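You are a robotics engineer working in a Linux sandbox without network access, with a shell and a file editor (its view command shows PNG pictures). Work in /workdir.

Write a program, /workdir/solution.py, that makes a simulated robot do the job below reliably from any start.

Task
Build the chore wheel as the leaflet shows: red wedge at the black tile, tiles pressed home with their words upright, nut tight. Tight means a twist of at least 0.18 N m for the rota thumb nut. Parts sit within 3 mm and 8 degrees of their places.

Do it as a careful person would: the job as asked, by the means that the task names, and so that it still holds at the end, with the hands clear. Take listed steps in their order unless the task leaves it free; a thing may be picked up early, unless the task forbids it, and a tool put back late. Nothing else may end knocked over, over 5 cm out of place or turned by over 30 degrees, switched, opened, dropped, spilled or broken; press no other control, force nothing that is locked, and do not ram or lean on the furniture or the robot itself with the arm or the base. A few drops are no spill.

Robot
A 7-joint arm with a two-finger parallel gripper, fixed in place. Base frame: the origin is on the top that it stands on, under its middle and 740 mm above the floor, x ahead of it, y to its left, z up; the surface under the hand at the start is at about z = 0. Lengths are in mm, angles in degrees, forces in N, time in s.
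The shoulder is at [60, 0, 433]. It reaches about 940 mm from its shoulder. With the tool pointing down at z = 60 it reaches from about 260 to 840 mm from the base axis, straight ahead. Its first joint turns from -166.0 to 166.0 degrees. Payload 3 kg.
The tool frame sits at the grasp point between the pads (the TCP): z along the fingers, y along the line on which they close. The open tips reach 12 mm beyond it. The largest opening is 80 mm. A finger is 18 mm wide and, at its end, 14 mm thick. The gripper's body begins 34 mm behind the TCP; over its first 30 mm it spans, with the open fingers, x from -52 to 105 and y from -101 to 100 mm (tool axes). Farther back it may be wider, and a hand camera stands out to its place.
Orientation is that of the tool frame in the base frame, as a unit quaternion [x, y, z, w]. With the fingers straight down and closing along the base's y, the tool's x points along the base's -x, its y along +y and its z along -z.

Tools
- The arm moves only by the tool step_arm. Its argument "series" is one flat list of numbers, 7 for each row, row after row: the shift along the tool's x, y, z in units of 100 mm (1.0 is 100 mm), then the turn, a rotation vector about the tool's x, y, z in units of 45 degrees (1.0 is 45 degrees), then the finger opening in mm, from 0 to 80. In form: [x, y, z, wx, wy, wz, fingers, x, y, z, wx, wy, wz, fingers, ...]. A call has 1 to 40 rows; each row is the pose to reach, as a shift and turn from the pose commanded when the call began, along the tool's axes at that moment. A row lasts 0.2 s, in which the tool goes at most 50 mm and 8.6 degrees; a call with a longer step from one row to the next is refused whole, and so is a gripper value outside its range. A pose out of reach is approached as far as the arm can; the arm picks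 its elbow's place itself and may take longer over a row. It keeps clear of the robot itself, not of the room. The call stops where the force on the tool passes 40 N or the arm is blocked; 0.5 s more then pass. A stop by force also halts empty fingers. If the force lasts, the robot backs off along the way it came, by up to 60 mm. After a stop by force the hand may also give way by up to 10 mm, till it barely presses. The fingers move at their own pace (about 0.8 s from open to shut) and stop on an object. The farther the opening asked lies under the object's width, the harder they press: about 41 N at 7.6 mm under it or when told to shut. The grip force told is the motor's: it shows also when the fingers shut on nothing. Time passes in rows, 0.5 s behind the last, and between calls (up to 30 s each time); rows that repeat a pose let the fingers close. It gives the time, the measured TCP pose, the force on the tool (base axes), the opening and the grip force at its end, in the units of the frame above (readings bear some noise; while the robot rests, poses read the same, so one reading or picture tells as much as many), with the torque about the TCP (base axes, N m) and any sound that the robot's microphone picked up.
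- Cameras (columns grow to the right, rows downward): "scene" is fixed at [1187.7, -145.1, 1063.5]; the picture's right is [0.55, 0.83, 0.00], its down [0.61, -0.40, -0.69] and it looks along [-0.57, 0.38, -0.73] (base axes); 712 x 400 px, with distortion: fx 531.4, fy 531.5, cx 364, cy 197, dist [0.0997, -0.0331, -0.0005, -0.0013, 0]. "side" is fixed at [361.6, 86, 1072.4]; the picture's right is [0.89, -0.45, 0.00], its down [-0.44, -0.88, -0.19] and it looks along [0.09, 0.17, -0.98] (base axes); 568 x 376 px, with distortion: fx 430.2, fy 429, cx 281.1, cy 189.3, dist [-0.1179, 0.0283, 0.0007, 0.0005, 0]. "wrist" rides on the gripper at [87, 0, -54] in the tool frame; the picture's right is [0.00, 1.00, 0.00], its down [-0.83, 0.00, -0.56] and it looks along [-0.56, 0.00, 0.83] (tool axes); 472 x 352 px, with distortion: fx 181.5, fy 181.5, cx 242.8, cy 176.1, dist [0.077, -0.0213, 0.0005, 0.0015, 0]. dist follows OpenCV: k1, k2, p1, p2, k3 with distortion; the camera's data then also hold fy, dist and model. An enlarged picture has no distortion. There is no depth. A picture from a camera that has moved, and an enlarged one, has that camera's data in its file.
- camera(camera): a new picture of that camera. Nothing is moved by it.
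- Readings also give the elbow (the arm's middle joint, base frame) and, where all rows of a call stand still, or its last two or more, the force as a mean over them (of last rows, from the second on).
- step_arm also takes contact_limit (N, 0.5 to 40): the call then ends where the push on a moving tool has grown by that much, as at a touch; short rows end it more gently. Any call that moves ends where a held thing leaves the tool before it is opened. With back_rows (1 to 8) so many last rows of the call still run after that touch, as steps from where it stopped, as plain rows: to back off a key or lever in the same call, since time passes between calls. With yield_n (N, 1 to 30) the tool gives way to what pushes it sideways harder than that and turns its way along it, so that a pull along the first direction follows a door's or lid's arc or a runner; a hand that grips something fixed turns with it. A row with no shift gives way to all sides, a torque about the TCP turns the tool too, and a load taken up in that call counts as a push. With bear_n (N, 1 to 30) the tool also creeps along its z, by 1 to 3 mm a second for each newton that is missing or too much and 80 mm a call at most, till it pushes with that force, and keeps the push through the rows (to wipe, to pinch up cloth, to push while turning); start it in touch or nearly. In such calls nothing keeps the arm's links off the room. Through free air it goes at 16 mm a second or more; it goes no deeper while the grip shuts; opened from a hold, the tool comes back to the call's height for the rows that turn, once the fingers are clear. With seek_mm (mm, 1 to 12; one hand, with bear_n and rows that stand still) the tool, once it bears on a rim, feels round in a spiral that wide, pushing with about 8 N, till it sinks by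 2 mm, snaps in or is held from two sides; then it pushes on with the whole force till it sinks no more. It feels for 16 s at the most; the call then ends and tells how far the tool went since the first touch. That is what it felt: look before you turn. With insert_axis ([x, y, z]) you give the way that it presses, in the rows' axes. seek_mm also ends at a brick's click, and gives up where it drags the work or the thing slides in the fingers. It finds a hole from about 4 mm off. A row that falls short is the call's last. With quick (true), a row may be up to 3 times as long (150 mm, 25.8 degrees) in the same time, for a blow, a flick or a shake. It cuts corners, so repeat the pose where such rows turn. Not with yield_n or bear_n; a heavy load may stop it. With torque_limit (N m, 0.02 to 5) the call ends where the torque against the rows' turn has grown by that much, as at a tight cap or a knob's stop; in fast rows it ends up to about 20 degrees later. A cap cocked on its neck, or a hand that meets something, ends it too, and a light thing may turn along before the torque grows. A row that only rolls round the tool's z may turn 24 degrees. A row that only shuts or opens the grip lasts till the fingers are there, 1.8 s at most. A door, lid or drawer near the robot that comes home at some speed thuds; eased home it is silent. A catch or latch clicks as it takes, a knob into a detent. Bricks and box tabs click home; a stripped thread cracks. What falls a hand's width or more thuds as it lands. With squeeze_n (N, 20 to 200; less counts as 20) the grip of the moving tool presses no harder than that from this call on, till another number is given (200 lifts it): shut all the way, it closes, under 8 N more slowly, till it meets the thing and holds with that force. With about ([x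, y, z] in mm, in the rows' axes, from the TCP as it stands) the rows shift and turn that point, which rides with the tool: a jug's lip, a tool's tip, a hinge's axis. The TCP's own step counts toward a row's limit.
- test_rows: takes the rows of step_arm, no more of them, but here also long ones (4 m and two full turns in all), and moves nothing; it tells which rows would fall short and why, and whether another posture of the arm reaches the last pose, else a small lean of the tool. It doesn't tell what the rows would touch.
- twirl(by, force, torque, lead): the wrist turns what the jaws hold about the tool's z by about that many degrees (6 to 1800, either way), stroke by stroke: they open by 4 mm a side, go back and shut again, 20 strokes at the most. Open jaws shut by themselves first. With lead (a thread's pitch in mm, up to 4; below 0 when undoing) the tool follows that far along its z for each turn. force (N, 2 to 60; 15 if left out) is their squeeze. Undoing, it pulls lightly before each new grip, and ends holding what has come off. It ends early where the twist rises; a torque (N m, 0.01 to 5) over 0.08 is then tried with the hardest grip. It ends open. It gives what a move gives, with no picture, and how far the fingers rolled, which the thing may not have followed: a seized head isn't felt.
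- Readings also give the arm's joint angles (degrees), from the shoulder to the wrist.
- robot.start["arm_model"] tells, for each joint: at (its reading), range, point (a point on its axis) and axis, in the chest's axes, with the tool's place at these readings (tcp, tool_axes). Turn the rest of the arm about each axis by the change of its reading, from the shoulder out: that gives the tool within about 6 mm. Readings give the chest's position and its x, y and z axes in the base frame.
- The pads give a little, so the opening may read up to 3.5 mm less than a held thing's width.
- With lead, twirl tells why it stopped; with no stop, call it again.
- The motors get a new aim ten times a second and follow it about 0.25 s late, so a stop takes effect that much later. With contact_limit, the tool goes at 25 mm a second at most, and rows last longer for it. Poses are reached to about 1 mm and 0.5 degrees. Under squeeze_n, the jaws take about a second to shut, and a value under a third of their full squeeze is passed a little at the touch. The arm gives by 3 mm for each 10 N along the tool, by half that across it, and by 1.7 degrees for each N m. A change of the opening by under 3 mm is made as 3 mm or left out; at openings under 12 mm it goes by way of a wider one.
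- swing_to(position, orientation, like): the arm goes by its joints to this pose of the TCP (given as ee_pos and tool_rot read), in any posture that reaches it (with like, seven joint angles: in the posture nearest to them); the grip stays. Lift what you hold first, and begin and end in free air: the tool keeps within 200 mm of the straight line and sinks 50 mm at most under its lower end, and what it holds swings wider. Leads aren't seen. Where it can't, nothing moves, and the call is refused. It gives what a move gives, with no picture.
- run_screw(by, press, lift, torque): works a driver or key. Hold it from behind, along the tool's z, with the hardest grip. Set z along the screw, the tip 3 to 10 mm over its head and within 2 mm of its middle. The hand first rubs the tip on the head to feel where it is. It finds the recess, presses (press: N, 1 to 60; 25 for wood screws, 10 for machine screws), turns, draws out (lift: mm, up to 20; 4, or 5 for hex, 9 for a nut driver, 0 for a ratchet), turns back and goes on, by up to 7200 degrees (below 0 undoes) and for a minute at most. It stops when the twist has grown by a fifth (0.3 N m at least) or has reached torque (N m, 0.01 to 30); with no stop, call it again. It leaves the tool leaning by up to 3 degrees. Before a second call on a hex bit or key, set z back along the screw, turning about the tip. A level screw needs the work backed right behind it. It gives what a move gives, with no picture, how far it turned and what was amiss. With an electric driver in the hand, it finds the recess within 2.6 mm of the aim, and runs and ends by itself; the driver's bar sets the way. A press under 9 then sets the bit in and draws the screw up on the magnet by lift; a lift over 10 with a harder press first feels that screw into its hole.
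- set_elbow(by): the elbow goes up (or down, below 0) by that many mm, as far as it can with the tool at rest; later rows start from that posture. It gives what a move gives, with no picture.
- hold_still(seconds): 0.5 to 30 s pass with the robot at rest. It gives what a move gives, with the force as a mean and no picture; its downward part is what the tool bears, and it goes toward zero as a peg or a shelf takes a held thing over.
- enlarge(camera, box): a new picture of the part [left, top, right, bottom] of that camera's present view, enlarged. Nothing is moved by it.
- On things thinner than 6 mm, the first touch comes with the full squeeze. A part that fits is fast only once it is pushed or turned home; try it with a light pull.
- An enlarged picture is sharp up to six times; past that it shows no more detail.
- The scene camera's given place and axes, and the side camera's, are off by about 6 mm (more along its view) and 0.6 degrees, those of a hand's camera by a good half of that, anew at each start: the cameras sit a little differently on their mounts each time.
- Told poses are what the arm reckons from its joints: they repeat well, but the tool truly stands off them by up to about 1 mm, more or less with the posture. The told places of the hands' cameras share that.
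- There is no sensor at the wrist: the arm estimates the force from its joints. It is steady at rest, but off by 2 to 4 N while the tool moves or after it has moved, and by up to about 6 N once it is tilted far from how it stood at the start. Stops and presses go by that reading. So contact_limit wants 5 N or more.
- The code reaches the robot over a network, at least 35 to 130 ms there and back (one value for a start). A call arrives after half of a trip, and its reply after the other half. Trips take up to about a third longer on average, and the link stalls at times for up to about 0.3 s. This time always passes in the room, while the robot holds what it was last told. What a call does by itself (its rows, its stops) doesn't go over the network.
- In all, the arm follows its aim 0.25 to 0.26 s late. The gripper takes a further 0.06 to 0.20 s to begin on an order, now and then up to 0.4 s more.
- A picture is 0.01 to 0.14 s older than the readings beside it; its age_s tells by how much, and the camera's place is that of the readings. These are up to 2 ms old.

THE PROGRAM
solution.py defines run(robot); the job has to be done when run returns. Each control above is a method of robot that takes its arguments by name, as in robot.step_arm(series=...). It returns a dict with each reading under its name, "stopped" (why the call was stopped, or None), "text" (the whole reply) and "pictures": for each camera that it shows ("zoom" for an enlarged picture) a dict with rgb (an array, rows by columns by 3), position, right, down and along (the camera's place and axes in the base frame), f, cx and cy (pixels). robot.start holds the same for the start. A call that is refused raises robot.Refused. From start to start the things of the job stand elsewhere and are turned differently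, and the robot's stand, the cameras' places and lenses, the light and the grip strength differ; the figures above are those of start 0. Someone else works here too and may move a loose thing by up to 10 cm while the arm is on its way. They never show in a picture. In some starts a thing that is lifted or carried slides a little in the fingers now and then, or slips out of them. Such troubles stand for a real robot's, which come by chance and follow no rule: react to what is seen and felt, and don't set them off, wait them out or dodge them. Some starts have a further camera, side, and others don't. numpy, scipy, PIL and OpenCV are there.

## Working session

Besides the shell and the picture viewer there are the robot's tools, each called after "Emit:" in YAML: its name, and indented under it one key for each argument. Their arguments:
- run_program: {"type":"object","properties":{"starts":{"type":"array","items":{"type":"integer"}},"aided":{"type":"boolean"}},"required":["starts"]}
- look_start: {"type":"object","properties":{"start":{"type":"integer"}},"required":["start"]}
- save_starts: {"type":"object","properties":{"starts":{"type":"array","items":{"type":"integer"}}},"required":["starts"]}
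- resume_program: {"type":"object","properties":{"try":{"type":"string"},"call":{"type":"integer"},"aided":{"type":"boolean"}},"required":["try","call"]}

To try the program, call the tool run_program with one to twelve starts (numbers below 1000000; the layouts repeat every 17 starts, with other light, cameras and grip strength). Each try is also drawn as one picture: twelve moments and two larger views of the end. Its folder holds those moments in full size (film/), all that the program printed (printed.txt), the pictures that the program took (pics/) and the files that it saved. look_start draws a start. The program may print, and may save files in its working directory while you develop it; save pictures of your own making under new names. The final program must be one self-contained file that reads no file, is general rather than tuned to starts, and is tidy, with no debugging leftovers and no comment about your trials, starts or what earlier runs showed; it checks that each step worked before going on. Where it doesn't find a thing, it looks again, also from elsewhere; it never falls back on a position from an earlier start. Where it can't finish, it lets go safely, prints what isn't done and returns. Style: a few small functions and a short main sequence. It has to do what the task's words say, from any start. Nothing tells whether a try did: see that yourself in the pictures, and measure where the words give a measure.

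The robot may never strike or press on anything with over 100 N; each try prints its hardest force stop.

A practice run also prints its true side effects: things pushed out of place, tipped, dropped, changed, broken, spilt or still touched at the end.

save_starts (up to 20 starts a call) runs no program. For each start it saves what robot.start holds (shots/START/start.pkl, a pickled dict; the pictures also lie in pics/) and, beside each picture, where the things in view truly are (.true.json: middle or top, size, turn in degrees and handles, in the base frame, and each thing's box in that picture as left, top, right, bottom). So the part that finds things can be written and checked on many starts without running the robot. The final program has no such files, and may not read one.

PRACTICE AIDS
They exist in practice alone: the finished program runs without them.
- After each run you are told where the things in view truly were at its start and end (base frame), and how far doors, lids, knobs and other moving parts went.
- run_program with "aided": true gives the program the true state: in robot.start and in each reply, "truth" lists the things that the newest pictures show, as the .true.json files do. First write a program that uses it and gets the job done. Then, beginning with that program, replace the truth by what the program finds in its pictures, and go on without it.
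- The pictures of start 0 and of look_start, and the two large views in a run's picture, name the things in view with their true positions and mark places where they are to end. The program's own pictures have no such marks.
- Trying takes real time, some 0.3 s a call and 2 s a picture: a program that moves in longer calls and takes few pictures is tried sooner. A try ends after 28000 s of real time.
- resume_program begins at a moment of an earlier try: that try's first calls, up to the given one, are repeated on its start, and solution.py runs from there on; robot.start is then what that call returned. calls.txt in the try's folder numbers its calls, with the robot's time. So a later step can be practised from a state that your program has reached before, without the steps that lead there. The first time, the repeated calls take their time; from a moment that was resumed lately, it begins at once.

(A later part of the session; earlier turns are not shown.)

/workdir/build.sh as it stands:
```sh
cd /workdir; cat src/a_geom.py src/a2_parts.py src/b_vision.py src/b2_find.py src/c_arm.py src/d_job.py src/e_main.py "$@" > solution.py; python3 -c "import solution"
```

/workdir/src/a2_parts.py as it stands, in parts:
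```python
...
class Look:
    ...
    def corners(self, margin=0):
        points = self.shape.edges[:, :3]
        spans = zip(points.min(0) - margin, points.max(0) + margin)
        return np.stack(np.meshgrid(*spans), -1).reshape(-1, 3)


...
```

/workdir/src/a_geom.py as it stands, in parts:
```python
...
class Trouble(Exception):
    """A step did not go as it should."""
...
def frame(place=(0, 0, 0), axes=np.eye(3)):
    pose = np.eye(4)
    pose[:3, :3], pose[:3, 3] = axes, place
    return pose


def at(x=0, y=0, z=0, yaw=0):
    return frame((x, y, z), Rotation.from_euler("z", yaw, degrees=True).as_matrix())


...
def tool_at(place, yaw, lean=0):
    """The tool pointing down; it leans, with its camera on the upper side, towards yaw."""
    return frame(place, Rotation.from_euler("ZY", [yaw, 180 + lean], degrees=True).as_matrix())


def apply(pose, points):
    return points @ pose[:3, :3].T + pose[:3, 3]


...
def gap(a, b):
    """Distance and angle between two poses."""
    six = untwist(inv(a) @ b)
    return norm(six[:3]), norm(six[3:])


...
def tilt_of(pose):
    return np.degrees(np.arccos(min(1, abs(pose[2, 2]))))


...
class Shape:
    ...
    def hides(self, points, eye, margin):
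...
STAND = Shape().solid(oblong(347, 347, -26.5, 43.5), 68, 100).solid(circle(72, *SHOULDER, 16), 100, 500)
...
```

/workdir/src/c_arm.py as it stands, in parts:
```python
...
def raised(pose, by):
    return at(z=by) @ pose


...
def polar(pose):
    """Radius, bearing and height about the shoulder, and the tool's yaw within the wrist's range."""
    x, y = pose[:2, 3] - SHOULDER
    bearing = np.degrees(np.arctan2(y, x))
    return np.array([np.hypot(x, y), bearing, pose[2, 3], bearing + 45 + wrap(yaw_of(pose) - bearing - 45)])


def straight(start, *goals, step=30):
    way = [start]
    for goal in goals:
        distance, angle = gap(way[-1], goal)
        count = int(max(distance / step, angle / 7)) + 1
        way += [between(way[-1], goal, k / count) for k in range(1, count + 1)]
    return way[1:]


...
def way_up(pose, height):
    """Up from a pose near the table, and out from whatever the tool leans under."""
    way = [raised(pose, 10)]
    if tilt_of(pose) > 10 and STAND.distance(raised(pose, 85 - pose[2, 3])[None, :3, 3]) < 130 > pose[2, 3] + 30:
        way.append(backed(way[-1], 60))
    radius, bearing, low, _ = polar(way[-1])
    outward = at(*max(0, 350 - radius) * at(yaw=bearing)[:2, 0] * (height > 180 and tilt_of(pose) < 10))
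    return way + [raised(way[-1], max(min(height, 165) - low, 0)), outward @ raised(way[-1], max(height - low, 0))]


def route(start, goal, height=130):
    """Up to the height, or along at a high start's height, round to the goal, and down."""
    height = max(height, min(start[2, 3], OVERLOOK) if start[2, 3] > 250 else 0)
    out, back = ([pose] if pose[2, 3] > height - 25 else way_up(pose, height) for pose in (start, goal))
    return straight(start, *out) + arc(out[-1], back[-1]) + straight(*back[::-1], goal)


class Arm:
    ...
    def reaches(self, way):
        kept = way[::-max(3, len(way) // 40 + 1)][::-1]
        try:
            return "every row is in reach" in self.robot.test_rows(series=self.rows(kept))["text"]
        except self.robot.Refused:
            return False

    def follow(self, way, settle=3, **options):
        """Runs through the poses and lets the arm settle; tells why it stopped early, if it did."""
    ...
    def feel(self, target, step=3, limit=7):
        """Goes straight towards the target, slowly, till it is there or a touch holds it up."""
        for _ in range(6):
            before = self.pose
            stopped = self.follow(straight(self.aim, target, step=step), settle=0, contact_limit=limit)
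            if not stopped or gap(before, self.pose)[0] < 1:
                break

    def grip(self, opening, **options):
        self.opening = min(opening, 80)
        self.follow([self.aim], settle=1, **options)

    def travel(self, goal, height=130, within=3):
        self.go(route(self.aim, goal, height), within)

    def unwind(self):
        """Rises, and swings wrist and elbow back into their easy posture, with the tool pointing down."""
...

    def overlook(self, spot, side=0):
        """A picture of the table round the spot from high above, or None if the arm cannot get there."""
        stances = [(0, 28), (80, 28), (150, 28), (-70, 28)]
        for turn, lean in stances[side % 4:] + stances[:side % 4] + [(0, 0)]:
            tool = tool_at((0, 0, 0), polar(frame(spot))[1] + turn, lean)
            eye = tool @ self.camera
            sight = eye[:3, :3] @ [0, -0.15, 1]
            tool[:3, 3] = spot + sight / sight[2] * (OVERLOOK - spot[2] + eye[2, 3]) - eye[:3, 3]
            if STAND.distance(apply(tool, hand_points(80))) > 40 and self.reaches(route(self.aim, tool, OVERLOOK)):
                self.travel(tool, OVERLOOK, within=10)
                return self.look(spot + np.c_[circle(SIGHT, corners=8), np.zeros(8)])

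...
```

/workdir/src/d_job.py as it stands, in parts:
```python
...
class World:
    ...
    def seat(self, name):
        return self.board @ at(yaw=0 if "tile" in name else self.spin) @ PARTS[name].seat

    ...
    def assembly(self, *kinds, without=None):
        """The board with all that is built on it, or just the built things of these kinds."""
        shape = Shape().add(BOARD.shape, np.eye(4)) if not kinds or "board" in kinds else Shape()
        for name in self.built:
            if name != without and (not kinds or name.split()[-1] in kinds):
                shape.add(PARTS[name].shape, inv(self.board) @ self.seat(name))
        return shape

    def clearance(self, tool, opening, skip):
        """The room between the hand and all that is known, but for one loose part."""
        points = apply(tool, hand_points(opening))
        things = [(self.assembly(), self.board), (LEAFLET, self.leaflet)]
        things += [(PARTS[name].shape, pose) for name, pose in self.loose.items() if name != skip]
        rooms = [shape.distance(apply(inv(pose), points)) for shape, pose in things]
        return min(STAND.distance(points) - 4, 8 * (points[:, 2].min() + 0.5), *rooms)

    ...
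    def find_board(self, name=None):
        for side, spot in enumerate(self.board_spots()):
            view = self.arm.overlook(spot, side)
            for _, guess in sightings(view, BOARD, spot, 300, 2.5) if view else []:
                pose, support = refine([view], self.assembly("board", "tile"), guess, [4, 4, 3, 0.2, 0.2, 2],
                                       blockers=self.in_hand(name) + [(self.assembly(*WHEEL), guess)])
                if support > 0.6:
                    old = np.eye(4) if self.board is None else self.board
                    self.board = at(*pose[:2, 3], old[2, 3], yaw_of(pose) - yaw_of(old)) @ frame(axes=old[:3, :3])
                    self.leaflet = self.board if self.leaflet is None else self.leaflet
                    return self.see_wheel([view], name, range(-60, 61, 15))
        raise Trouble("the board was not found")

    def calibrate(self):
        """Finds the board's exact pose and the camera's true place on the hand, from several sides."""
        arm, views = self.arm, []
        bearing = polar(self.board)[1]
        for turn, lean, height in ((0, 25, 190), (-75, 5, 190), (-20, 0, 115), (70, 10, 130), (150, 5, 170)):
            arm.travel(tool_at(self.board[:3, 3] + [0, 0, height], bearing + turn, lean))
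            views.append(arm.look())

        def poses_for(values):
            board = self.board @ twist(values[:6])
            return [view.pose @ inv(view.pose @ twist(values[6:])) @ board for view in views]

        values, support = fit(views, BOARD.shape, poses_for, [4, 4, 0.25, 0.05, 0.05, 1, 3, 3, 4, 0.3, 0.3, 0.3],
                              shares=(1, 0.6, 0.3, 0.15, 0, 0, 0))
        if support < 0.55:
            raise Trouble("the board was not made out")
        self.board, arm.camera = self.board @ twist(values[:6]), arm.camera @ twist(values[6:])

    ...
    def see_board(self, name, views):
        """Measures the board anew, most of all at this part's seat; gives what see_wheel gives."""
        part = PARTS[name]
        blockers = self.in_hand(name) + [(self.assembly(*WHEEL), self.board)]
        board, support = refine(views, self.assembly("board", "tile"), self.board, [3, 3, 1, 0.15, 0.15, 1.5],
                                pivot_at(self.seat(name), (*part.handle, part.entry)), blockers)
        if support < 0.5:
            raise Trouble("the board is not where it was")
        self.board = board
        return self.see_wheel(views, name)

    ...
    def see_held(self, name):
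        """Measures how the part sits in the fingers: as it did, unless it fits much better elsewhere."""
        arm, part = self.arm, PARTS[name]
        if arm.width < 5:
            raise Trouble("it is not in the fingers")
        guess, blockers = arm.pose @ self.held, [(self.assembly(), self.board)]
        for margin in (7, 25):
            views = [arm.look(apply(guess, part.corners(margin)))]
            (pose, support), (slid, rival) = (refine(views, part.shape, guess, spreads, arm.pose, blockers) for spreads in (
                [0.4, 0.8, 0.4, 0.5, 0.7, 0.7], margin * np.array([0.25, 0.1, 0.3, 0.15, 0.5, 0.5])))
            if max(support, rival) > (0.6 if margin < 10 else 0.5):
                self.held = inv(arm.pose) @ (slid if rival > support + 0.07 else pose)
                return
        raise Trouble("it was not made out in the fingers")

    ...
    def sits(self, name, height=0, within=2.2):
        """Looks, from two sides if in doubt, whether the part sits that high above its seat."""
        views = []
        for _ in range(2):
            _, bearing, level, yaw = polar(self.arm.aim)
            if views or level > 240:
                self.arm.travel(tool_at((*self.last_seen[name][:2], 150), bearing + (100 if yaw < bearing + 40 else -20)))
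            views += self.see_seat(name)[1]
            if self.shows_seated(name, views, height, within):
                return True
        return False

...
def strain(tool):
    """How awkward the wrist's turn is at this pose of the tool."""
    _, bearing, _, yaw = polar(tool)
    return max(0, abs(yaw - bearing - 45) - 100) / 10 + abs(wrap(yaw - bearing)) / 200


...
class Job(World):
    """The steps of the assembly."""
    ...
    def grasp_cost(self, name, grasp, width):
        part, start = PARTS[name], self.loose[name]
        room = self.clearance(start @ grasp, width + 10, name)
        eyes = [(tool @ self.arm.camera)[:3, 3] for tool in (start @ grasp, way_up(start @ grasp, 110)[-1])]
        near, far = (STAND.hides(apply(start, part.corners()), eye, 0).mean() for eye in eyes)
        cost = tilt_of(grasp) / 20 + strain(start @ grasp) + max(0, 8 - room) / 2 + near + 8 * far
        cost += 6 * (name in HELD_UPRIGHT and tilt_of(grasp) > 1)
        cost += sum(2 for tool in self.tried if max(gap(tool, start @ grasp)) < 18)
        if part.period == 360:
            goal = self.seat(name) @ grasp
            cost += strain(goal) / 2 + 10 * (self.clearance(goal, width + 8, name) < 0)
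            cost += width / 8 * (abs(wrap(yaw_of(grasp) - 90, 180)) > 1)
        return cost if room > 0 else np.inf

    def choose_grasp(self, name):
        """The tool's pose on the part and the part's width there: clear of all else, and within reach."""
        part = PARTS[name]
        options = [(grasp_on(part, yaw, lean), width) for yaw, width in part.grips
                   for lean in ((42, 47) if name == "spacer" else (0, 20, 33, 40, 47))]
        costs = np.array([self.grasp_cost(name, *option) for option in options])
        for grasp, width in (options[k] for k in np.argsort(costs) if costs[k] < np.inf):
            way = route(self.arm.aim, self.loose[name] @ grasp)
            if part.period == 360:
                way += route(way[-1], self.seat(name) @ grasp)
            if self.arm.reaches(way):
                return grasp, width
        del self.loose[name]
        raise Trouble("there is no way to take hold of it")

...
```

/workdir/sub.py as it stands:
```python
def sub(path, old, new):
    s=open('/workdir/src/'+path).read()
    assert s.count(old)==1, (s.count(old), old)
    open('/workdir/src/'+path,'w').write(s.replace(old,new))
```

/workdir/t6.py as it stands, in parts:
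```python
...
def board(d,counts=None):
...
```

View /tmp/m.jpg

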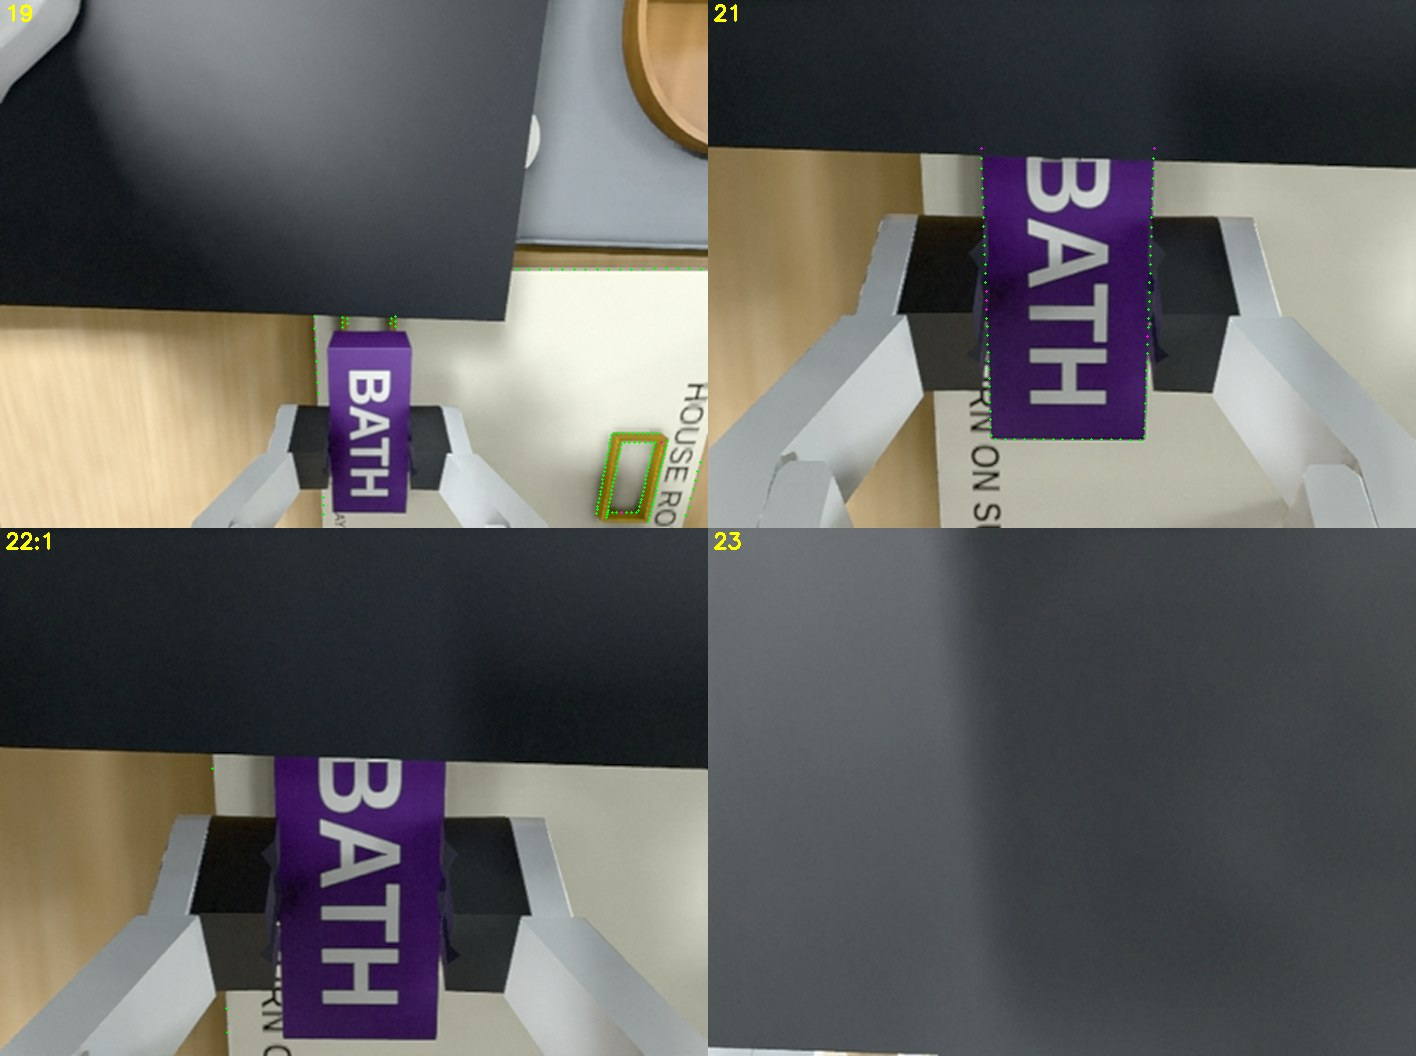

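```bash
cd /workdir && ls runs | tr '\n' ' '; echo; for d in runs/03[0-9]_* runs/02[0-9]_*; do [ -f $d/log.txt ] && echo "$d: $(grep '^!!' $d/log.txt | sort | uniq -c | tr -s ' ' | tr '\n' ';' | cut -c1-330)"; done; cat chk.py; cat src/z_exp.py src/z_e1.py
```

```text
006_start4 009_start4 010_start2 011_start2 012_start2 013_start2 014_start0 015_start0 016_start0 017_start0 018_start17 018_start18 018_start19 018_start20 018_start21 018_start22 018_start23 018_start24 018_start25 018_start29 018_start32 018_start33 019_start17 019_start21 019_start22 019_start23 019_start25 019_start26 019_start27 019_start28 019_start30 019_start31 019_start32 019_start33 020_start34 020_start46 021_start46 022_start46 023_start46 024_start46 025_start46 026_start46 027_start46 028_start46 029_start36 029_start38 029_start49 029_start50 030_start36 031_start36 032_start36 033_start36 034_start52 034_start54 034_start56 034_start57 034_start58 034_start59 035_start58 036_start58 037_start59 038_start60 038_start61 038_start62 038_start64 038_start65 038_start69 
runs/034_start52:  1 !! Not done (gave up): nut; 1 !! cap - there is no way to take hold of it; 1 !! nut - it does not sit in its place; 1 !! nut - it is not where it was; 5 !! nut - the arm fell short;
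runs/034_start54:  1 !! The chore wheel is built and its nut is tight.; 1 !! cap - there is no way to take hold of it;
runs/034_start56:  1 !! The chore wheel is built and its nut is tight.; 1 !! cap - the fingers missed it;
runs/034_start57:  1 !! The chore wheel is built and its nut is tight.; 1 !! cap - there is no way to take hold of it;
runs/034_start58:  1 !! The chore wheel is built and its nut is tight.; 1 !! yellow wedge - it does not go in;
runs/034_start59:  1 !! Not done (gave up): nut; 1 !! nut - it does not sit in its place; 5 !! nut - it is not where it was; 1 !! nut - it was not found;
runs/035_start58:  1 !! 406.1 42.4 39.3;
runs/036_start58:  1 !! 406.1 42.4 38.7;
runs/037_start59:  1 !! 432.3 80.0 0.1;
runs/038_start60:  1 !! Not done (gave up): purple tile, green tile, black tile, spacer, disc, blue wedge, yellow wedge, red wedge, cap, nut; 4 !! purple tile - it was not made out in the fingers; 2 !! purple tile - the board was not found; 1 !! purple tile - there is no way to its place; 1 !! setting up - the board was not made out;
runs/038_start61:  1 !! The chore wheel is built and its nut is tight.; 1 !! disc - it slipped out of the fingers; 1 !! setting up - the board was not made out;
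runs/038_start62:  1 !! The chore wheel is built and its nut is tight.;
runs/038_start64:  1 !! The chore wheel is built and its nut is tight.; 1 !! cap - there is no way to take hold of it;
runs/038_start65:  1 !! The chore wheel is built and its nut is tight.; 1 !! cap - it slipped out of the fingers; 1 !! green tile - the fingers met something; 1 !! nut - it slipped out of the fingers; 1 !! purple tile - it slipped out of the fingers;
runs/038_start69:  1 !! The chore wheel is built and its nut is tight.; 1 !! cap - it slipped out of the fingers; 1 !! cap - there is no way to take hold of it;
# chk.py rundir... : insert heights and events per part
import re,sys
for d in sys.argv[1:]:
    L=open(f'runs/{d}/log.txt').read().split('\n'); out=[]
    for l in L:
        if l.startswith('GRASP'):
            m=re.match(r'GRASP (.*) yaw (\S+) lean (\S+)',l); out.append(f'| {m.group(1)[:3]}{m.group(1)[-2:]}/{m.group(3)}')
        m=re.match(r'\s+(feel<insert|insert)\S* \[([^\]]*)\]',l)
        if m:
            v=[float(x) for x in m.group(2).split()]
            s=('S' if m.group(1)=='insert' else '')+f'{v[2]:.1f}'
            if not(out and s[0]!='S' and re.match(r'-?\d',out[-1]) and abs(float(out[-1])-v[2])<0.5): out.append(s)
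        m=re.search(r'fingers rolled: (\d+)',l)
        if m: out.append('tw'+m.group(1)+('R' if 'rose' in l else ''))
        if l.startswith('!!'): out.append('<<'+l[3:40]+'>>')
        if l.startswith('NOT SEATED'): out.append('['+l[:16]+']')
        if l.startswith('NOT SEEN'): out.append('?')
        if l.startswith('TIGHT'): out.append('spin '+l.split()[-1])
    print(d,' '.join(out))


def _state(job, line):
    b, s, c, l, loose = eval(line)
    job.board, job.spin, job.arm.camera, job.leaflet = np.array(b), s, np.array(c), np.array(l)
    job.loose = {k: np.array(v) for k, v in loose.items()}
    job.last_seen = {k: apply(v, np.r_[PARTS[k].handle, 0]) for k, v in job.loose.items()}
class _R:
    def __init__(s,r): s.r=r
    def __getattr__(s,k): return getattr(s.r,k)
def _resume(robot, line, built):
    robot=_R(robot)
    r=robot.hold_still(seconds=0.5); print(r["clock"],r["width"],r["grasp_force"]); r['pictures']=robot.camera(camera='wrist')['pictures']; robot.start=r
    job=Job(Arm(robot)); _job[0]=job; _state(job,line); job.built=list(PARTS)[:built]; job.arm.opening=job.arm.width
    return robot, job, job.arm

import builtins
LINE="([[0.9991688404980561, -0.04072222760872465, 0.0018243783471212933, 330.4339309287881], [0.04072182314895171, 0.9991704891528076, 0.00025831291913220813, 292.29945763114307], [-0.0018333840829801511, -0.0001838062074867463, 0.9999983024576002, 0.30864335227293205], [0.0, 0.0, 0.0, 1.0]], 0.25514750825385546, [[0.0010357923997034336, -0.8253134302754922, -0.5647663224210568, 86.5399002255642], [0.9999893438391708, -0.0016585288072664347, 0.004400169349007495, -0.29501897407785393], [-0.004631237378763538, -0.5647641713085106, 0.8253024127230895, -56.30857293047295], [0.0, 0.0, 0.0, 1.0]], [[0.9994406651180309, -0.03344184367567222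, 0.0, 324.69218695215903], [0.03344184367567222, 0.9994406651180309, 0.0, 293.3650160063259], [0.0, 0.0, 1.0, 0.0], [0.0, 0.0, 0.0, 1.0]], {'nut': [[0.9996291002542245, -0.027232086037833447, 0.00027461784000901634, 54.65741792757378], [0.027232015669396675, 0.9996291069058193, 0.00025680587226932337, 239.07428870831166], [-0.0002815093457572772, -0.00024923222571436354, 0.9999999293178906, 3.683398674004503], [0.0, 0.0, 0.0, 1.0]]})"
def rel(job): return untwist(inv(job.seat('nut'))@job.arm.pose@job.held)
def run(robot):
    robot,job,arm=_resume(robot,LINE,9)
    for n in job.built: job.last_seen[n]=apply(job.seat(n),np.r_[PARTS[n].handle,0])
    arm.opening=80
    job.pick('nut'); job.set_aside('nut'); job.pick('nut'); builtins.print('held',job.held[:3,3])
    job.bring('nut'); builtins.print('held',job.held[:3,3]); top=arm.aim
    for dx,dy in ((0,0),(1,0),(2,0),(3,0),(-1,0),(-2,0),(-3,0),(0,1.5),(0,-1.5),(0,0)):
        arm.go([at(dx,dy)@top],within=0.45); job.sink('nut',6); builtins.print(dx,dy,rel(job)[:3],arm.reply['force']); arm.go([raised(arm.aim,top[2,3]-arm.aim[2,3])])
    arm.go([at(2.7,0)@top],within=0.45); job.sink('nut',6); builtins.print(rel(job)[:3])
    arm.follow([arm.aim], settle=1, bear_n=8, seek_mm=3, insert_axis=(-arm.pose[2, :3]).tolist()); builtins.print(rel(job)[:3],arm.reply['text'].split(chr(10))[-2:])
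    job.see_held('nut'); builtins.print(rel(job))
    job.run_down(); builtins.print(job.sits('nut'))
```

```bash
cd /workdir && ls runs/038_start60 | head -30; sed -n 1,75p runs/038_start60/calls.txt | cut -c1-150
```

```text
calls.txt
film
film.png
fit001.pkl
fit002.pkl
fit003.pkl
fit004.pkl
fit005.pkl
fit006.pkl
fit007.pkl
fit008.pkl
fit009.pkl
fit010.pkl
fit011.pkl
fit012.pkl
fit013.pkl
fit014.pkl
fit015.pkl
fit016.pkl
fit017.pkl
fit018.pkl
fit019.pkl
fit020.pkl
fit021.pkl
fit022.pkl
fit023.pkl
fit024.pkl
fit025.pkl
fit026.pkl
fit027.pkl
1 0.1 s camera
2 6.2 s test_rows
3 11.2 s step_arm
4 11.2 s enlarge
5 16.5 s step_arm
6 16.6 s enlarge
7 22.1 s step_arm
8 22.1 s enlarge
9 26.3 s step_arm
10 26.4 s enlarge
11 32.1 s step_arm
12 32.2 s enlarge
13 37.3 s step_arm
14 37.4 s enlarge
15 38.5 s test_rows
16 47.2 s step_arm
17 49.0 s step_arm
18 49.0 s enlarge
19 54.8 s step_arm
20 54.8 s enlarge
21 60.4 s step_arm
22 60.4 s enlarge
23 64.6 s step_arm
24 64.6 s enlarge
25 70.4 s step_arm
26 70.5 s enlarge
27 75.6 s step_arm
28 75.7 s enlarge
29 76.8 s test_rows
30 85.0 s step_arm
31 85.1 s enlarge
32 85.7 s enlarge
33 87.9 s enlarge
34 92.6 s enlarge
35 93.7 s enlarge
36 93.8 s test_rows
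37 100.8 s step_arm
38 100.8 s enlarge
39 101.8 s enlarge
40 102.8 s enlarge
41 104.3 s enlarge
42 105.8 s enlarge
43 107.3 s enlarge
44 108.4 s enlarge
45 108.8 s test_rows
46 114.6 s step_arm
47 114.6 s enlarge
48 117.0 s step_arm
49 119.0 s step_arm
50 120.1 s step_arm
51 120.2 s enlarge
52 121.4 s step_arm
53 121.4 s test_rows
54 128.2 s step_arm
55 128.2 s enlarge
56 130.2 s step_arm
57 130.3 s enlarge
58 130.4 s enlarge
59 130.4 s enlarge
60 132.8 s step_arm
61 134.1 s step_arm
62 135.5 s step_arm
63 137.4 s step_arm
64 137.5 s enlarge
65 137.6 s enlarge
66 138.7 s step_arm
67 141.5 s step_arm
68 143.5 s step_arm
69 145.7 s step_arm
70 149.0 s swing_to
71 149.0 s test_rows
72 153.4 s step_arm
73 153.4 s enlarge
74 155.4 s test_rows
75 156.6 s step_arm
```

```bash
cd /workdir && for d in runs/*; do [ -f $d/log.txt ] && echo "$d: $(grep -E '^(BOARD|CALIB)' $d/log.txt | head -3 | awk '{$1=substr($1,1,1)}1' | sed -E 's/([0-9]\.[0-9])[0-9]+/\1/g' | tr '\n' ';' | cut -c1-170)"; done; ls shots | tr '\n' ' '; cat shots/0/pics/*scene*.true.json | head -60
```

```text
runs/034_start52: B [306.5 284.7 0. ] 0.4 spin 0;C [303.3 284.6 -0.0] 0.4 [ 90.7 2.4 -60.0];B [304.0 283.8 1.0] 0.5 spin 0.1;
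runs/034_start54: B [327.0 268.0 0. ] -0.7 spin 0;C [324.8 268.7 0.1] -1.1 [ 80.7 2.5 -45.1];B [324.9 268.9 0.5] -1.0 spin 0.7;
runs/034_start56: B [374.9 312.5 0. ] 0.8 spin 0;C [376.3 314.5 0.1 ] 0.5 [ 83.9 -0.3 -51.1];B [374.4 312.9 0.3] 0.6 spin -8.3;
runs/034_start57: B [302.4 281.0 0. ] -3.0 spin 0;C [297.1 283.2 -0.1] -3.1 [ 85.7 5.4 -46.1];B [296.5 283.4 -0.0] -3.1 spin 1.1;
runs/034_start58: B [387.1 278.2 0. ] 1.5 spin 0;C [392.0 280.1 -0.0] 1.4 [ 87.4 0.8 -62.0];B [389.6 279.5 0.8] 0.9 spin -10.5;
runs/034_start59: B [324.6 293.3 0. ] 1.9 spin 0;C [326.8 295.6 0.1 ] 1.7 [ 86.5 -0.3 -56.3];B [330.6 291.5 0.5] 2.6 spin -0.1;
runs/035_start58: 
runs/036_start58: 
runs/037_start59: 
runs/038_start60: B [276.7 292.9 0. ] 2.0 spin 0;B [268.9 245.2 0. ] 1.7 spin 0;C [272.0 245.0 0.0] 1.7 [ 85.3 0.5 -56.4];
runs/038_start61: B [391.1 298.9 0. ] 0.0 spin 0;B [389.2 234.9 0. ] -3.5 spin 0;C [387.1 235.5 0.0] -3.3 [ 90.3 0.1 -59.0];
runs/038_start62: B [388.9 299.3 0. ] -4.8 spin 0;C [392.1 303.2 0.0] -4.9 [ 84.4 1.4 -56.9];
runs/038_start64: B [297.5 270.7 0. ] 7.5 spin 0;C [295.4 273.1 -0.1 ] 7.5 [ 89.7 3.1 -57.4];B [296.0 272.7 -0.2] 8.0 spin -0.6;
runs/038_start65: B [378.9 336.5 0. ] 1.8 spin 0;C [377.8 336.7 -0.0] 1.3 [ 87.3 -0.9 -51.6];B [378.1 336.3 -0.0] 1.3 spin 0;
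runs/038_start69: B [305.7 286.9 0. ] 0.5 spin 0;C [304.1 285.4 -0.0] 0.2 [ 87.5 2.2 -48.0];B [300.7 284.8 -0.0] 0.1 spin -3.6;
0 1 10 11 12 13 14 15 16 2 3 4 5 6 7 8 9 {"time_s": 0.0, "things": [{"name": "rota board", "centre": [387.0, 317.0, 41.0], "size": [264.0, 244.0, 82.0], "yaw": -4.0, "tilt": 0, "foot_top_z": [0.0, 82.0], "box": [279, 168, 405, 270]}, {"name": "nylon spacer", "centre": [173.0, 238.0, 9.0], "size": [40.0, 40.0, 10.0], "yaw": 180.0, "tilt": 0, "foot_top_z": [4.0, 14.0], "box": [268, 173, 283, 185]}, {"name": "rota disc", "centre": [105.0, 365.0, 23.0], "size": [140.0, 140.0, 38.0], "yaw": 0.0, "tilt": 0, "foot_top_z": [4.0, 42.0], "box": [279, 131, 327, 165]}, {"name": "hub cap", "centre": [37.0, 238.0, 17.0], "size": [43.0, 43.0, 26.0], "yaw": 180.0, "tilt": 0, "foot_top_z": [4.0, 30.0], "box": [251, 141, 261, 155]}, {"name": "red room wedge", "centre": [629.0, 241.0, 17.0], "size": [112.0, 50.0, 26.0], "yaw": -4.0, "tilt": 0, "foot_top_z": [4.0, 30.0], "box": [354, 276, 382, 314]}, {"name": "yellow room wedge", "centre": [640.0, 403.0, 17.0], "size": [112.0, 50.0, 26.0], "yaw": -4.0, "tilt": 0, "foot_top_z": [4.0, 30.0], "box": [411, 249, 441, 284]}, {"name": "blue room wedge", "centre": [635.0, 322.0, 17.0], "size": [112.0, 50.0, 26.0], "yaw": -4.0, "tilt": 0, "foot_top_z": [4.0, 30.0], "box": [383, 262, 412, 299]}, {"name": "rota thumb nut", "centre": [105.0, 238.0, 12.0], "size": [30.0, 30.0, 16.0], "yaw": 180.0, "tilt": 0, "foot_top_z": [4.0, 20.0], "box": [259, 159, 270, 168]}, {"name": "black bins tile", "centre": [739.0, 228.0, 13.0], "size": [56.0, 24.0, 18.0], "yaw": 86.0, "tilt": 0, "foot_top_z": [4.0, 22.0], "box": [379, 320, 406, 344]}, {"name": "green floors tile", "centre": [750.0, 400.0, 13.0], "size": [56.0, 24.0, 18.0], "yaw": 86.0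, "tilt": 0, "foot_top_z": [4.0, 22.0], "box": [442, 286, 469, 308]}, {"name": "purple bath tile", "centre": [745.0, 314.0, 13.0], "size": [56.0, 24.0, 18.0], "yaw": 86.0, "tilt": 0, "foot_top_z": [4.0, 22.0], "box": [411, 303, 438, 326]}]}
```

```bash
cd /workdir && cp -r src src_v3 && cat sub.py && python3 - <<'EOF'
from sub import sub
sub('c_arm.py','''def straight(start, *goals, step=30):''','''def outward(pose, least):
    """The pose, moved out from the shoulder if it lies nearer than that."""
    radius, bearing, _, _ = polar(pose)
    return at(*max(0, least - radius) * at(yaw=bearing)[:2, 0]) @ pose


def straight(start, *goals, step=30):''')
sub('c_arm.py','''    """Up from a pose near the table, and out from whatever the tool leans under."""''','''    """Up from a pose near the table, and out from whatever the tool leans under and from the robot's body."""''')
sub('c_arm.py','''    radius, bearing, low, _ = polar(way[-1])
    outward = at(*max(0, 350 - radius) * at(yaw=bearing)[:2, 0] * (height > 180 and tilt_of(pose) < 10))
    return way + [raised(way[-1], max(min(height, 165) - low, 0)), outward @ raised(way[-1], max(height - low, 0))]
''','''    for level, radius in ((130, 0), (165, 290), (height, 350)):
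        way.append(outward(raised(way[-1], max(min(level, height) - way[-1][2, 3], 0)), radius))
        if height < level + 15:
            return way
''')
sub('d_job.py','''            arm.travel(tool_at(self.board[:3, 3] + [0, 0, height], bearing + turn, lean))''','''            arm.travel(outward(tool_at(self.board[:3, 3] + [0, 0, height], bearing + turn, lean), 330))''')
sub('d_job.py','''                    self.leaflet = self.board if self.leaflet is None else self.leaflet
''','''                    if self.leaflet is None:
                        moved = 30 < norm(spot - self.board[:3, 3]) < 125
                        self.leaflet = frame(spot, self.board[:3, :3]) if moved else self.board
''')
sub('d_job.py','''        if support < 0.5:
            raise Trouble("the board is not where it was")''','''        if 0 < support < 0.5:
            raise Trouble("the board is not where it was")''')
sub('d_job.py','''        guess, blockers = arm.pose @ self.held, [(self.assembly(), self.board)]
        for margin in (7, 25):''','''        guess, blockers = arm.pose @ self.held, [(self.assembly(), self.board)]
        if arm.hidden_share(part, guess, arm.pose) > 0.7:
            return
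        for margin in (7, 25):''')
sub('d_job.py','''        eyes = [(tool @ self.arm.camera)[:3, 3] for tool in (start @ grasp, way_up(start @ grasp, 110)[-1])]
        near, far = (STAND.hides(apply(start, part.corners()), eye, 0).mean() for eye in eyes)
''','''        near, far = (self.arm.hidden_share(part, start, tool) for tool in (start @ grasp, way_up(start @ grasp, 110)[-1]))
''')
sub('d_job.py','''            cost += strain(goal) / 2 + 10 * (self.clearance(goal, width + 8, name) < 0)
''','''            cost += strain(goal) / 2 + 10 * (self.clearance(goal, width + 8, name) < 0)
            cost += 2 * self.arm.hidden_share(part, self.seat(name), goal)
''')
sub('c_arm.py','''    def overlook(self, spot, side=0):''','''    def hidden_share(self, part, pose, tool):
        """How much of the part the robot's stand hides from the hand's camera."""
        return STAND.hides(apply(pose, part.corners()), (tool @ self.camera)[:3, 3], 0).mean()

    def look_from_aside(self, spot):
        """Takes the hand over the spot, turned well away from how it stands."""
        radius, bearing, _, _ = polar(frame(spot))
        yaws = bearing + np.array([-20, 100] if radius > 280 else [70, 135])
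        self.travel(outward(tool_at((*spot[:2], 150), max(yaws, key=lambda yaw: abs(yaw - polar(self.aim)[3]))), 290))

    def overlook(self, spot, side=0):''')
sub('d_job.py','''            _, bearing, level, yaw = polar(self.arm.aim)
            if views or level > 240:
                self.arm.travel(tool_at((*self.last_seen[name][:2], 150), bearing + (100 if yaw < bearing + 40 else -20)))
''','''            if views or self.arm.aim[2, 3] > 240:
                self.arm.look_from_aside(self.last_seen[name])
''')
sub('d_job.py','''        for grasp, width in (options[k] for k in np.argsort(costs) if costs[k] < np.inf):
            way = route(self.arm.aim, self.loose[name] @ grasp)
            if part.period == 360:
                way += route(way[-1], self.seat(name) @ grasp)
            if self.arm.reaches(way):
                return grasp, width
        del self.loose[name]''','''        ranked = [options[k] for k in np.argsort(costs) if costs[k] < np.inf]
        for some in (ranked[:4], ranked):
            for grasp, width in some:
                way = route(self.arm.aim, self.loose[name] @ grasp)
                if part.period == 360:
                    way += route(way[-1], self.seat(name) @ grasp)
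                if self.arm.reaches(way):
                    return grasp, width
            self.arm.unwind()
        del self.loose[name]''')
EOF
grep -h "^GRASP" runs/03[48]_*/log.txt | cut -c1-70 | sort | awk '{print}' | grep -E "cap|nut|spacer" | head -70
```

```text
def sub(path, old, new):
    s=open('/workdir/src/'+path).read()
    assert s.count(old)==1, (s.count(old), old)
    open('/workdir/src/'+path,'w').write(s.replace(old,new))
GRASP cap yaw 105 lean 0 43 [515.25  33.47  46.42  26.34] t 504.0
GRASP cap yaw 105 lean 33 43 [283.7  114.47  35.54 105.43] t 488.3
GRASP cap yaw 135 lean 0 43 [472.33  46.22  46.71  52.81] t 457.2
GRASP cap yaw 135 lean 0 43 [558.83  38.64  46.71  40.16] t 406.8
GRASP cap yaw 135 lean 0 43 [572.2   43.38  46.44  46.01] t 479.9
GRASP cap yaw 150 lean 0 43 [480.77  44.95  47.16  45.04] t 519.0
GRASP cap yaw 180 lean 0 43 [554.72  32.94  35.52 180.63] t 530.0
GRASP cap yaw 45 lean 0 43 [432.23  40.18  74.27  45.58] t 457.7
GRASP cap yaw 60 lean 0 43 [373.66  48.81  73.81  50.71] t 508.2
GRASP cap yaw 60 lean 0 43 [446.11  59.27  45.67  59.88] t 676.2
GRASP cap yaw 60 lean 0 43 [482.88  44.36  46.66  45.89] t 585.0
GRASP cap yaw 75 lean 47 43 [268.94 117.5   34.52  75.3 ] t 413.1
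GRASP cap yaw 90 lean 33 43 [240.85  91.99  35.1   89.76] t 367.9
GRASP cap yaw 90 lean 33 43 [249.   107.1   35.53  90.34] t 416.8
GRASP cap yaw 90 lean 33 43 [267.87 116.63  35.58  89.81] t 451.4
GRASP cap yaw 90 lean 33 43 [282.86  87.57  34.09  89.85] t 463.9
GRASP cap yaw 90 lean 40 43 [239.56  95.68  34.33  90.22] t 447.7
GRASP cap yaw 90 lean 40 43 [264.13 117.52  35.    90.06] t 426.1
GRASP cap yaw 90 lean 47 43 [239.17  95.53  34.62  87.85] t 404.6
GRASP cap yaw 90 lean 47 43 [239.26  95.66  34.34  89.34] t 373.9
GRASP cap yaw 90 lean 47 43 [239.29  95.56  34.51  91.69] t 470.1
GRASP cap yaw 90 lean 47 43 [249.26 107.15  34.27  89.1 ] t 381.9
GRASP cap yaw 90 lean 47 43 [267.67 116.51  34.84  90.19] t 412.7
GRASP nut yaw -150 lean 20 30 [480.97  53.69  47.1  212.08] t 1049.5
GRASP nut yaw 105 lean 0 30 [516.31  33.42  34.43  41.47] t 586.6
GRASP nut yaw 120 lean 0 30 [543.29  37.86  34.52  46.01] t 764.9
GRASP nut yaw 120 lean 0 30 [554.37  41.68  34.14  45.6 ] t 555.9
GRASP nut yaw 120 lean 0 30 [558.72  38.64  34.23  40.  ] t 467.6
GRASP nut yaw 120 lean 0 30 [571.37  43.35  34.37  46.14] t 612.3
GRASP nut yaw 135 lean 0 30 [472.57  46.19  34.51  52.86] t 528.3
GRASP nut yaw 135 lean 0 30 [475.48  44.29  34.1   41.92] t 503.8
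GRASP nut yaw 135 lean 0 30 [480.7   44.98  34.01  45.04] t 602.3
GRASP nut yaw 135 lean 0 30 [483.19  44.41  34.25  45.86] t 671.1
GRASP nut yaw 135 lean 0 30 [487.99  41.37  33.92  43.9 ] t 497.1
GRASP nut yaw 135 lean 0 30 [508.89  43.64  34.01  47.3 ] t 462.7
GRASP nut yaw 15 lean 0 30 [270.98  39.    34.08  15.04] t 805.4
GRASP nut yaw 15 lean 0 30 [270.98  39.    34.08  15.04] t 829.3
GRASP nut yaw 15 lean 0 30 [270.98  39.    34.08  15.04] t 851.1
GRASP nut yaw 15 lean 0 30 [270.98  39.    34.08  15.04] t 873.0
GRASP nut yaw 15 lean 0 30 [270.98  39.    34.08  15.04] t 894.6
GRASP nut yaw 150 lean 0 30 [464.55  56.96  48.2  150.71] t 970.3
GRASP nut yaw 30 lean 0 30 [482.5   54.14  48.18  28.21] t 911.0
GRASP nut yaw 45 lean 0 30 [482.17  54.09  53.65  50.03] t 948.4
GRASP nut yaw 45 lean 0 30 [571.75  43.45  34.95  45.  ] t 645.3
GRASP nut yaw 60 lean 0 30 [463.31  57.23  53.37  57.79] t 1009.9
GRASP nut yaw 75 lean 0 30 [437.62  58.18  53.65  75.61] t 776.4
GRASP nut yaw 75 lean 40 30 [248.93  76.13  21.97  75.29] t 735.2
GRASP nut yaw 75 lean 47 30 [242.14  79.27  22.19  75.66] t 436.1
GRASP nut yaw 75 lean 47 30 [242.63  79.36  22.01  76.54] t 581.6
GRASP nut yaw 75 lean 47 30 [243.02  79.37  21.91  75.97] t 553.9
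GRASP nut yaw 75 lean 47 30 [243.29  79.42  21.87  74.32] t 525.9
GRASP nut yaw 90 lean 47 30 [238.58  91.19  21.73  90.03] t 464.1
GRASP nut yaw 90 lean 47 30 [239.14  91.28  21.94  91.56] t 431.0
GRASP nut yaw 90 lean 47 30 [244.14 102.84  22.81  90.81] t 497.2
GRASP nut yaw 90 lean 47 30 [245.4  103.24  21.99  91.37] t 471.4
GRASP nut yaw 90 lean 47 30 [245.58 101.99  21.42  89.81] t 571.8
GRASP nut yaw 90 lean 47 30 [246.69 102.06  22.21  90.29] t 640.6
GRASP spacer yaw 30 lean 42 40 [263.01  64.63  19.57  29.21] t 192.7
GRASP spacer yaw 45 lean 42 40 [263.27  64.68  19.11  45.25] t 247.5
GRASP spacer yaw 60 lean 42 40 [264.27  64.68  19.75  58.58] t 232.2
GRASP spacer yaw 75 lean 42 40 [242.22  86.2   19.62  74.89] t 193.8
GRASP spacer yaw 75 lean 42 40 [246.39  75.26  19.57  75.01] t 192.6
GRASP spacer yaw 75 lean 42 40 [273.16  62.1   19.57  74.58] t 179.3
GRASP spacer yaw 75 lean 47 40 [242.66  86.13  19.92  74.71] t 195.6
GRASP spacer yaw 75 lean 47 40 [246.73  75.01  19.29  74.32] t 191.9
GRASP spacer yaw 90 lean 42 40 [263.78  64.65  20.11  90.39] t 185.7
GRASP spacer yaw 90 lean 47 40 [238.28  87.15  19.17  90.04] t 189.4
GRASP spacer yaw 90 lean 47 40 [242.94  86.63  19.17  89.58] t 177.0
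```

```bash
cd /workdir && cat > src/z_e1.py <<'EOF'


_set_up=Job.set_up; _done=[]
def _set_up2(job):
    if not _done:
        job.find_board(); job.calibrate(); _done.append(1); arm=job.arm
        if gap(job.board,job.leaflet)[0]<20:
            top=tool_at(apply(job.board,np.array([0,0,72])),45); arm.opening=30; arm.travel(raised(top,50)); arm.feel(top); arm.grip(0)
            arm.follow(straight(arm.aim,at(0,-100)@arm.aim,step=4)); arm.grip(40); arm.unwind(); arm.grip(80)
    _set_up(job)
Job.set_up=_set_up2
EOF
sh build.sh src/z_log.py src/z_e1.py && python3 -c "import solution"
```

```text
(no output)
```

Emit:
run_program:
  starts: [60,26,30]
  aided: true

```text
start 60: the program ran to its end; ended at 771 s after 384 calls; force stops 0; side effects: none; picture: runs/039_start60/film.png
truly, at the start (base frame, mm): rota board middle [279.0, 314.0, 41.0], turned 2.0 degrees; nylon spacer middle [73.0, 238.0, 9.0], turned 180.0 degrees; rota disc middle [5.0, 365.0, 23.0], turned 0.0 degrees; hub cap middle [-63.0, 238.0, 17.0], turned 180.0 degrees; red room wedge middle [532.0, 236.0, 17.0], turned -4.0 degrees; yellow room wedge middle [544.0, 397.0, 17.0], turned -4.0 degrees; blue room wedge middle [538.0, 317.0, 17.0], turned -4.0 degrees; rota thumb nut middle [5.0, 238.0, 12.0], turned 180.0 degrees; black bins tile middle [641.0, 222.0, 13.0], turned 86.0 degrees; green floors tile middle [654.0, 394.0, 13.0], turned 86.0 degrees; purple bath tile middle [648.0, 308.0, 13.0], turned 86.0 degrees; grey piece tray middle [578.0, 313.0, 6.0], turned -4.0 degrees; red network plug middle [746.0, 381.0, 7.0], turned -32.0 degrees
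truly, at the end (base frame, mm): rota board middle [274.0, 211.0, 41.0], turned -2.0 degrees; nylon spacer middle [273.0, 192.0, 23.0], turned 103.0 degrees; rota disc middle [273.0, 192.0, 47.0], turned -2.0 degrees; hub cap middle [273.0, 191.0, 58.0], turned 148.0 degrees; red room wedge middle [274.0, 232.0, 46.0], turned -2.0 degrees; yellow room wedge middle [307.0, 170.0, 46.0], turned -122.0 degrees; blue room wedge middle [238.0, 173.0, 46.0], turned 118.0 degrees; rota thumb nut middle [274.0, 191.0, 79.0], turned 71.0 degrees; black bins tile middle [277.0, 288.0, 27.0], turned -2.0 degrees; green floors tile middle [365.0, 118.0, 27.0], turned -2.0 degrees; purple bath tile middle [177.0, 125.0, 27.0], turned -2.0 degrees; grey piece tray middle [578.0, 313.0, 6.0], turned -4.0 degrees; grey disc tray middle [5.0, 320.0, 6.0], turned 0.0 degrees; chore wheel leaflet middle [284.0, 612.0, 133.0], turned -2.0 degrees
The chore wheel is built and its nut is tight.

start 26: the program ran to its end; ended at 908 s after 522 calls; force stops 0; side effects: none; picture: runs/039_start26/film.png
truly, at the start (base frame, mm): rota board middle [279.0, 314.0, 41.0], turned 2.0 degrees; nylon spacer middle [73.0, 238.0, 9.0], turned 180.0 degrees; rota disc middle [5.0, 365.0, 23.0], turned 0.0 degrees; hub cap middle [-63.0, 238.0, 17.0], turned -180.0 degrees; red room wedge middle [532.0, 236.0, 17.0], turned -4.0 degrees; yellow room wedge middle [544.0, 398.0, 17.0], turned -4.0 degrees; blue room wedge middle [538.0, 317.0, 17.0], turned -4.0 degrees; rota thumb nut middle [5.0, 238.0, 12.0], turned -180.0 degrees; black bins tile middle [641.0, 222.0, 13.0], turned 86.0 degrees; green floors tile middle [654.0, 394.0, 13.0], turned 86.0 degrees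; purple bath tile middle [648.0, 308.0, 13.0], turned 86.0 degrees; chore wheel leaflet middle [284.0, 612.0, 133.0], turned -2.0 degrees; grey disc tray middle [5.0, 320.0, 6.0], turned 0.0 degrees; hulled strawberry middle [450.0, 790.0, 187.0], turned 180.0 degrees; green t-shirt middle [-79.0, 588.0, 46.0], its own corners (two of the hem, then the upper outer ends) [[-36.0, 687.0, 2.0], [-55.0, 655.0, 2.0], [-119.0, 685.0, 31.0], [-105.0, 685.0, 4.0]], the middle of its top edge [-100.0, 530.0, 79.0], 12% lying open
truly, at the end (base frame, mm): rota board middle [281.0, 214.0, 41.0], turned 1.0 degrees; nylon spacer middle [282.0, 194.0, 23.0], turned 105.0 degrees; rota disc middle [282.0, 194.0, 47.0], turned 3.0 degrees; hub cap middle [381.0, 300.0, 31.0], turned 171.0 degrees; red room wedge middle [305.0, 238.0, 46.0], turned 9.0 degrees; yellow room wedge middle [318.0, 176.0, 46.0], turned -117.0 degrees; blue room wedge middle [248.0, 172.0, 46.0], turned 124.0 degrees; rota thumb nut middle [5.0, 238.0, 12.0], turned -180.0 degrees; black bins tile middle [281.0, 291.0, 27.0], turned 1.0 degrees; green floors tile middle [376.0, 125.0, 27.0], turned 1.0 degrees; purple bath tile middle [188.0, 123.0, 27.0], turned 0.0 degrees; grey piece tray middle [578.0, 313.0, 6.0], turned -4.0 degrees; grey disc tray middle [5.0, 320.0, 6.0], turned 0.0 degrees; chore wheel leaflet middle [284.0, 612.0, 133.0], turned -2.0 degrees; blue network plug middle [618.0, 497.0, 7.0], turned -157.0 degrees
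red wedge - the fingers missed it
red wedge - the fingers missed it
red wedge - the fingers missed it
red wedge - the fingers missed it
red wedge - the fingers missed it
red wedge - the fingers missed it
red wedge - the fingers missed it
Not done (gave up): red wedge, cap, nut

start 30: the program ran to its end; ended at 1014 s after 603 calls; force stops 0; side effects: none; picture: runs/039_start30/film.png
truly, at the start (base frame, mm): rota board middle [293.0, 293.0, 41.0], turned 8.0 degrees; nylon spacer middle [74.0, 242.0, 9.0], turned -177.0 degrees; rota disc middle [-2.0, 365.0, 23.0], turned 3.0 degrees; hub cap middle [-62.0, 234.0, 17.0], turned -177.0 degrees; red room wedge middle [535.0, 239.0, 17.0], turned 0.0 degrees; yellow room wedge middle [535.0, 401.0, 17.0], turned 0.0 degrees; blue room wedge middle [535.0, 320.0, 17.0], turned 0.0 degrees; rota thumb nut middle [6.0, 238.0, 12.0], turned -177.0 degrees; black bins tile middle [645.0, 234.0, 13.0], turned 90.0 degrees; green floors tile middle [645.0, 406.0, 13.0], turned 90.0 degrees; purple bath tile middle [645.0, 320.0, 13.0], turned 90.0 degrees; grey piece tray middle [575.0, 320.0, 6.0], turned 0.0 degrees; blue network plug middle [618.0, 496.0, 7.0], turned -157.0 degrees; red network plug middle [746.0, 381.0, 7.0], turned -32.0 degrees; blue network plug middle [658.0, 496.0, 7.0], turned 29.0 degrees; yellow network plug middle [682.0, 496.0, 7.0], turned -96.0 degrees
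truly, at the end (base frame, mm): rota board middle [295.0, 194.0, 41.0], turned 6.0 degrees; nylon spacer middle [297.0, 174.0, 23.0], turned 99.0 degrees; rota disc middle [297.0, 174.0, 47.0], turned 5.0 degrees; hub cap middle [390.0, 240.0, 31.0], turned 136.0 degrees; red room wedge middle [293.0, 215.0, 46.0], turned 5.0 degrees; yellow room wedge middle [333.0, 157.0, 46.0], turned -115.0 degrees; blue room wedge middle [265.0, 147.0, 50.0], turned 124.0 degrees; rota thumb nut middle [6.0, 238.0, 12.0], turned -177.0 degrees; black bins tile middle [287.0, 270.0, 27.0], turned 6.0 degrees; green floors tile middle [398.0, 114.0, 27.0], turned 7.0 degrees; purple bath tile middle [211.0, 94.0, 27.0], turned 6.0 degrees; grey piece tray middle [575.0, 320.0, 6.0], turned 0.0 degrees; grey disc tray middle [1.0, 320.0, 6.0], turned 3.0 degrees; chore wheel leaflet middle [269.0, 590.0, 133.0], turned 5.0 degrees
purple tile - the fingers met something
cap - the arm fell short
cap - the arm fell short
blue wedge - the arm fell short
cap - the arm fell short
blue wedge - the arm fell short
cap - the arm fell short
Not done (the wedges do not stay in place): cap, nut
```

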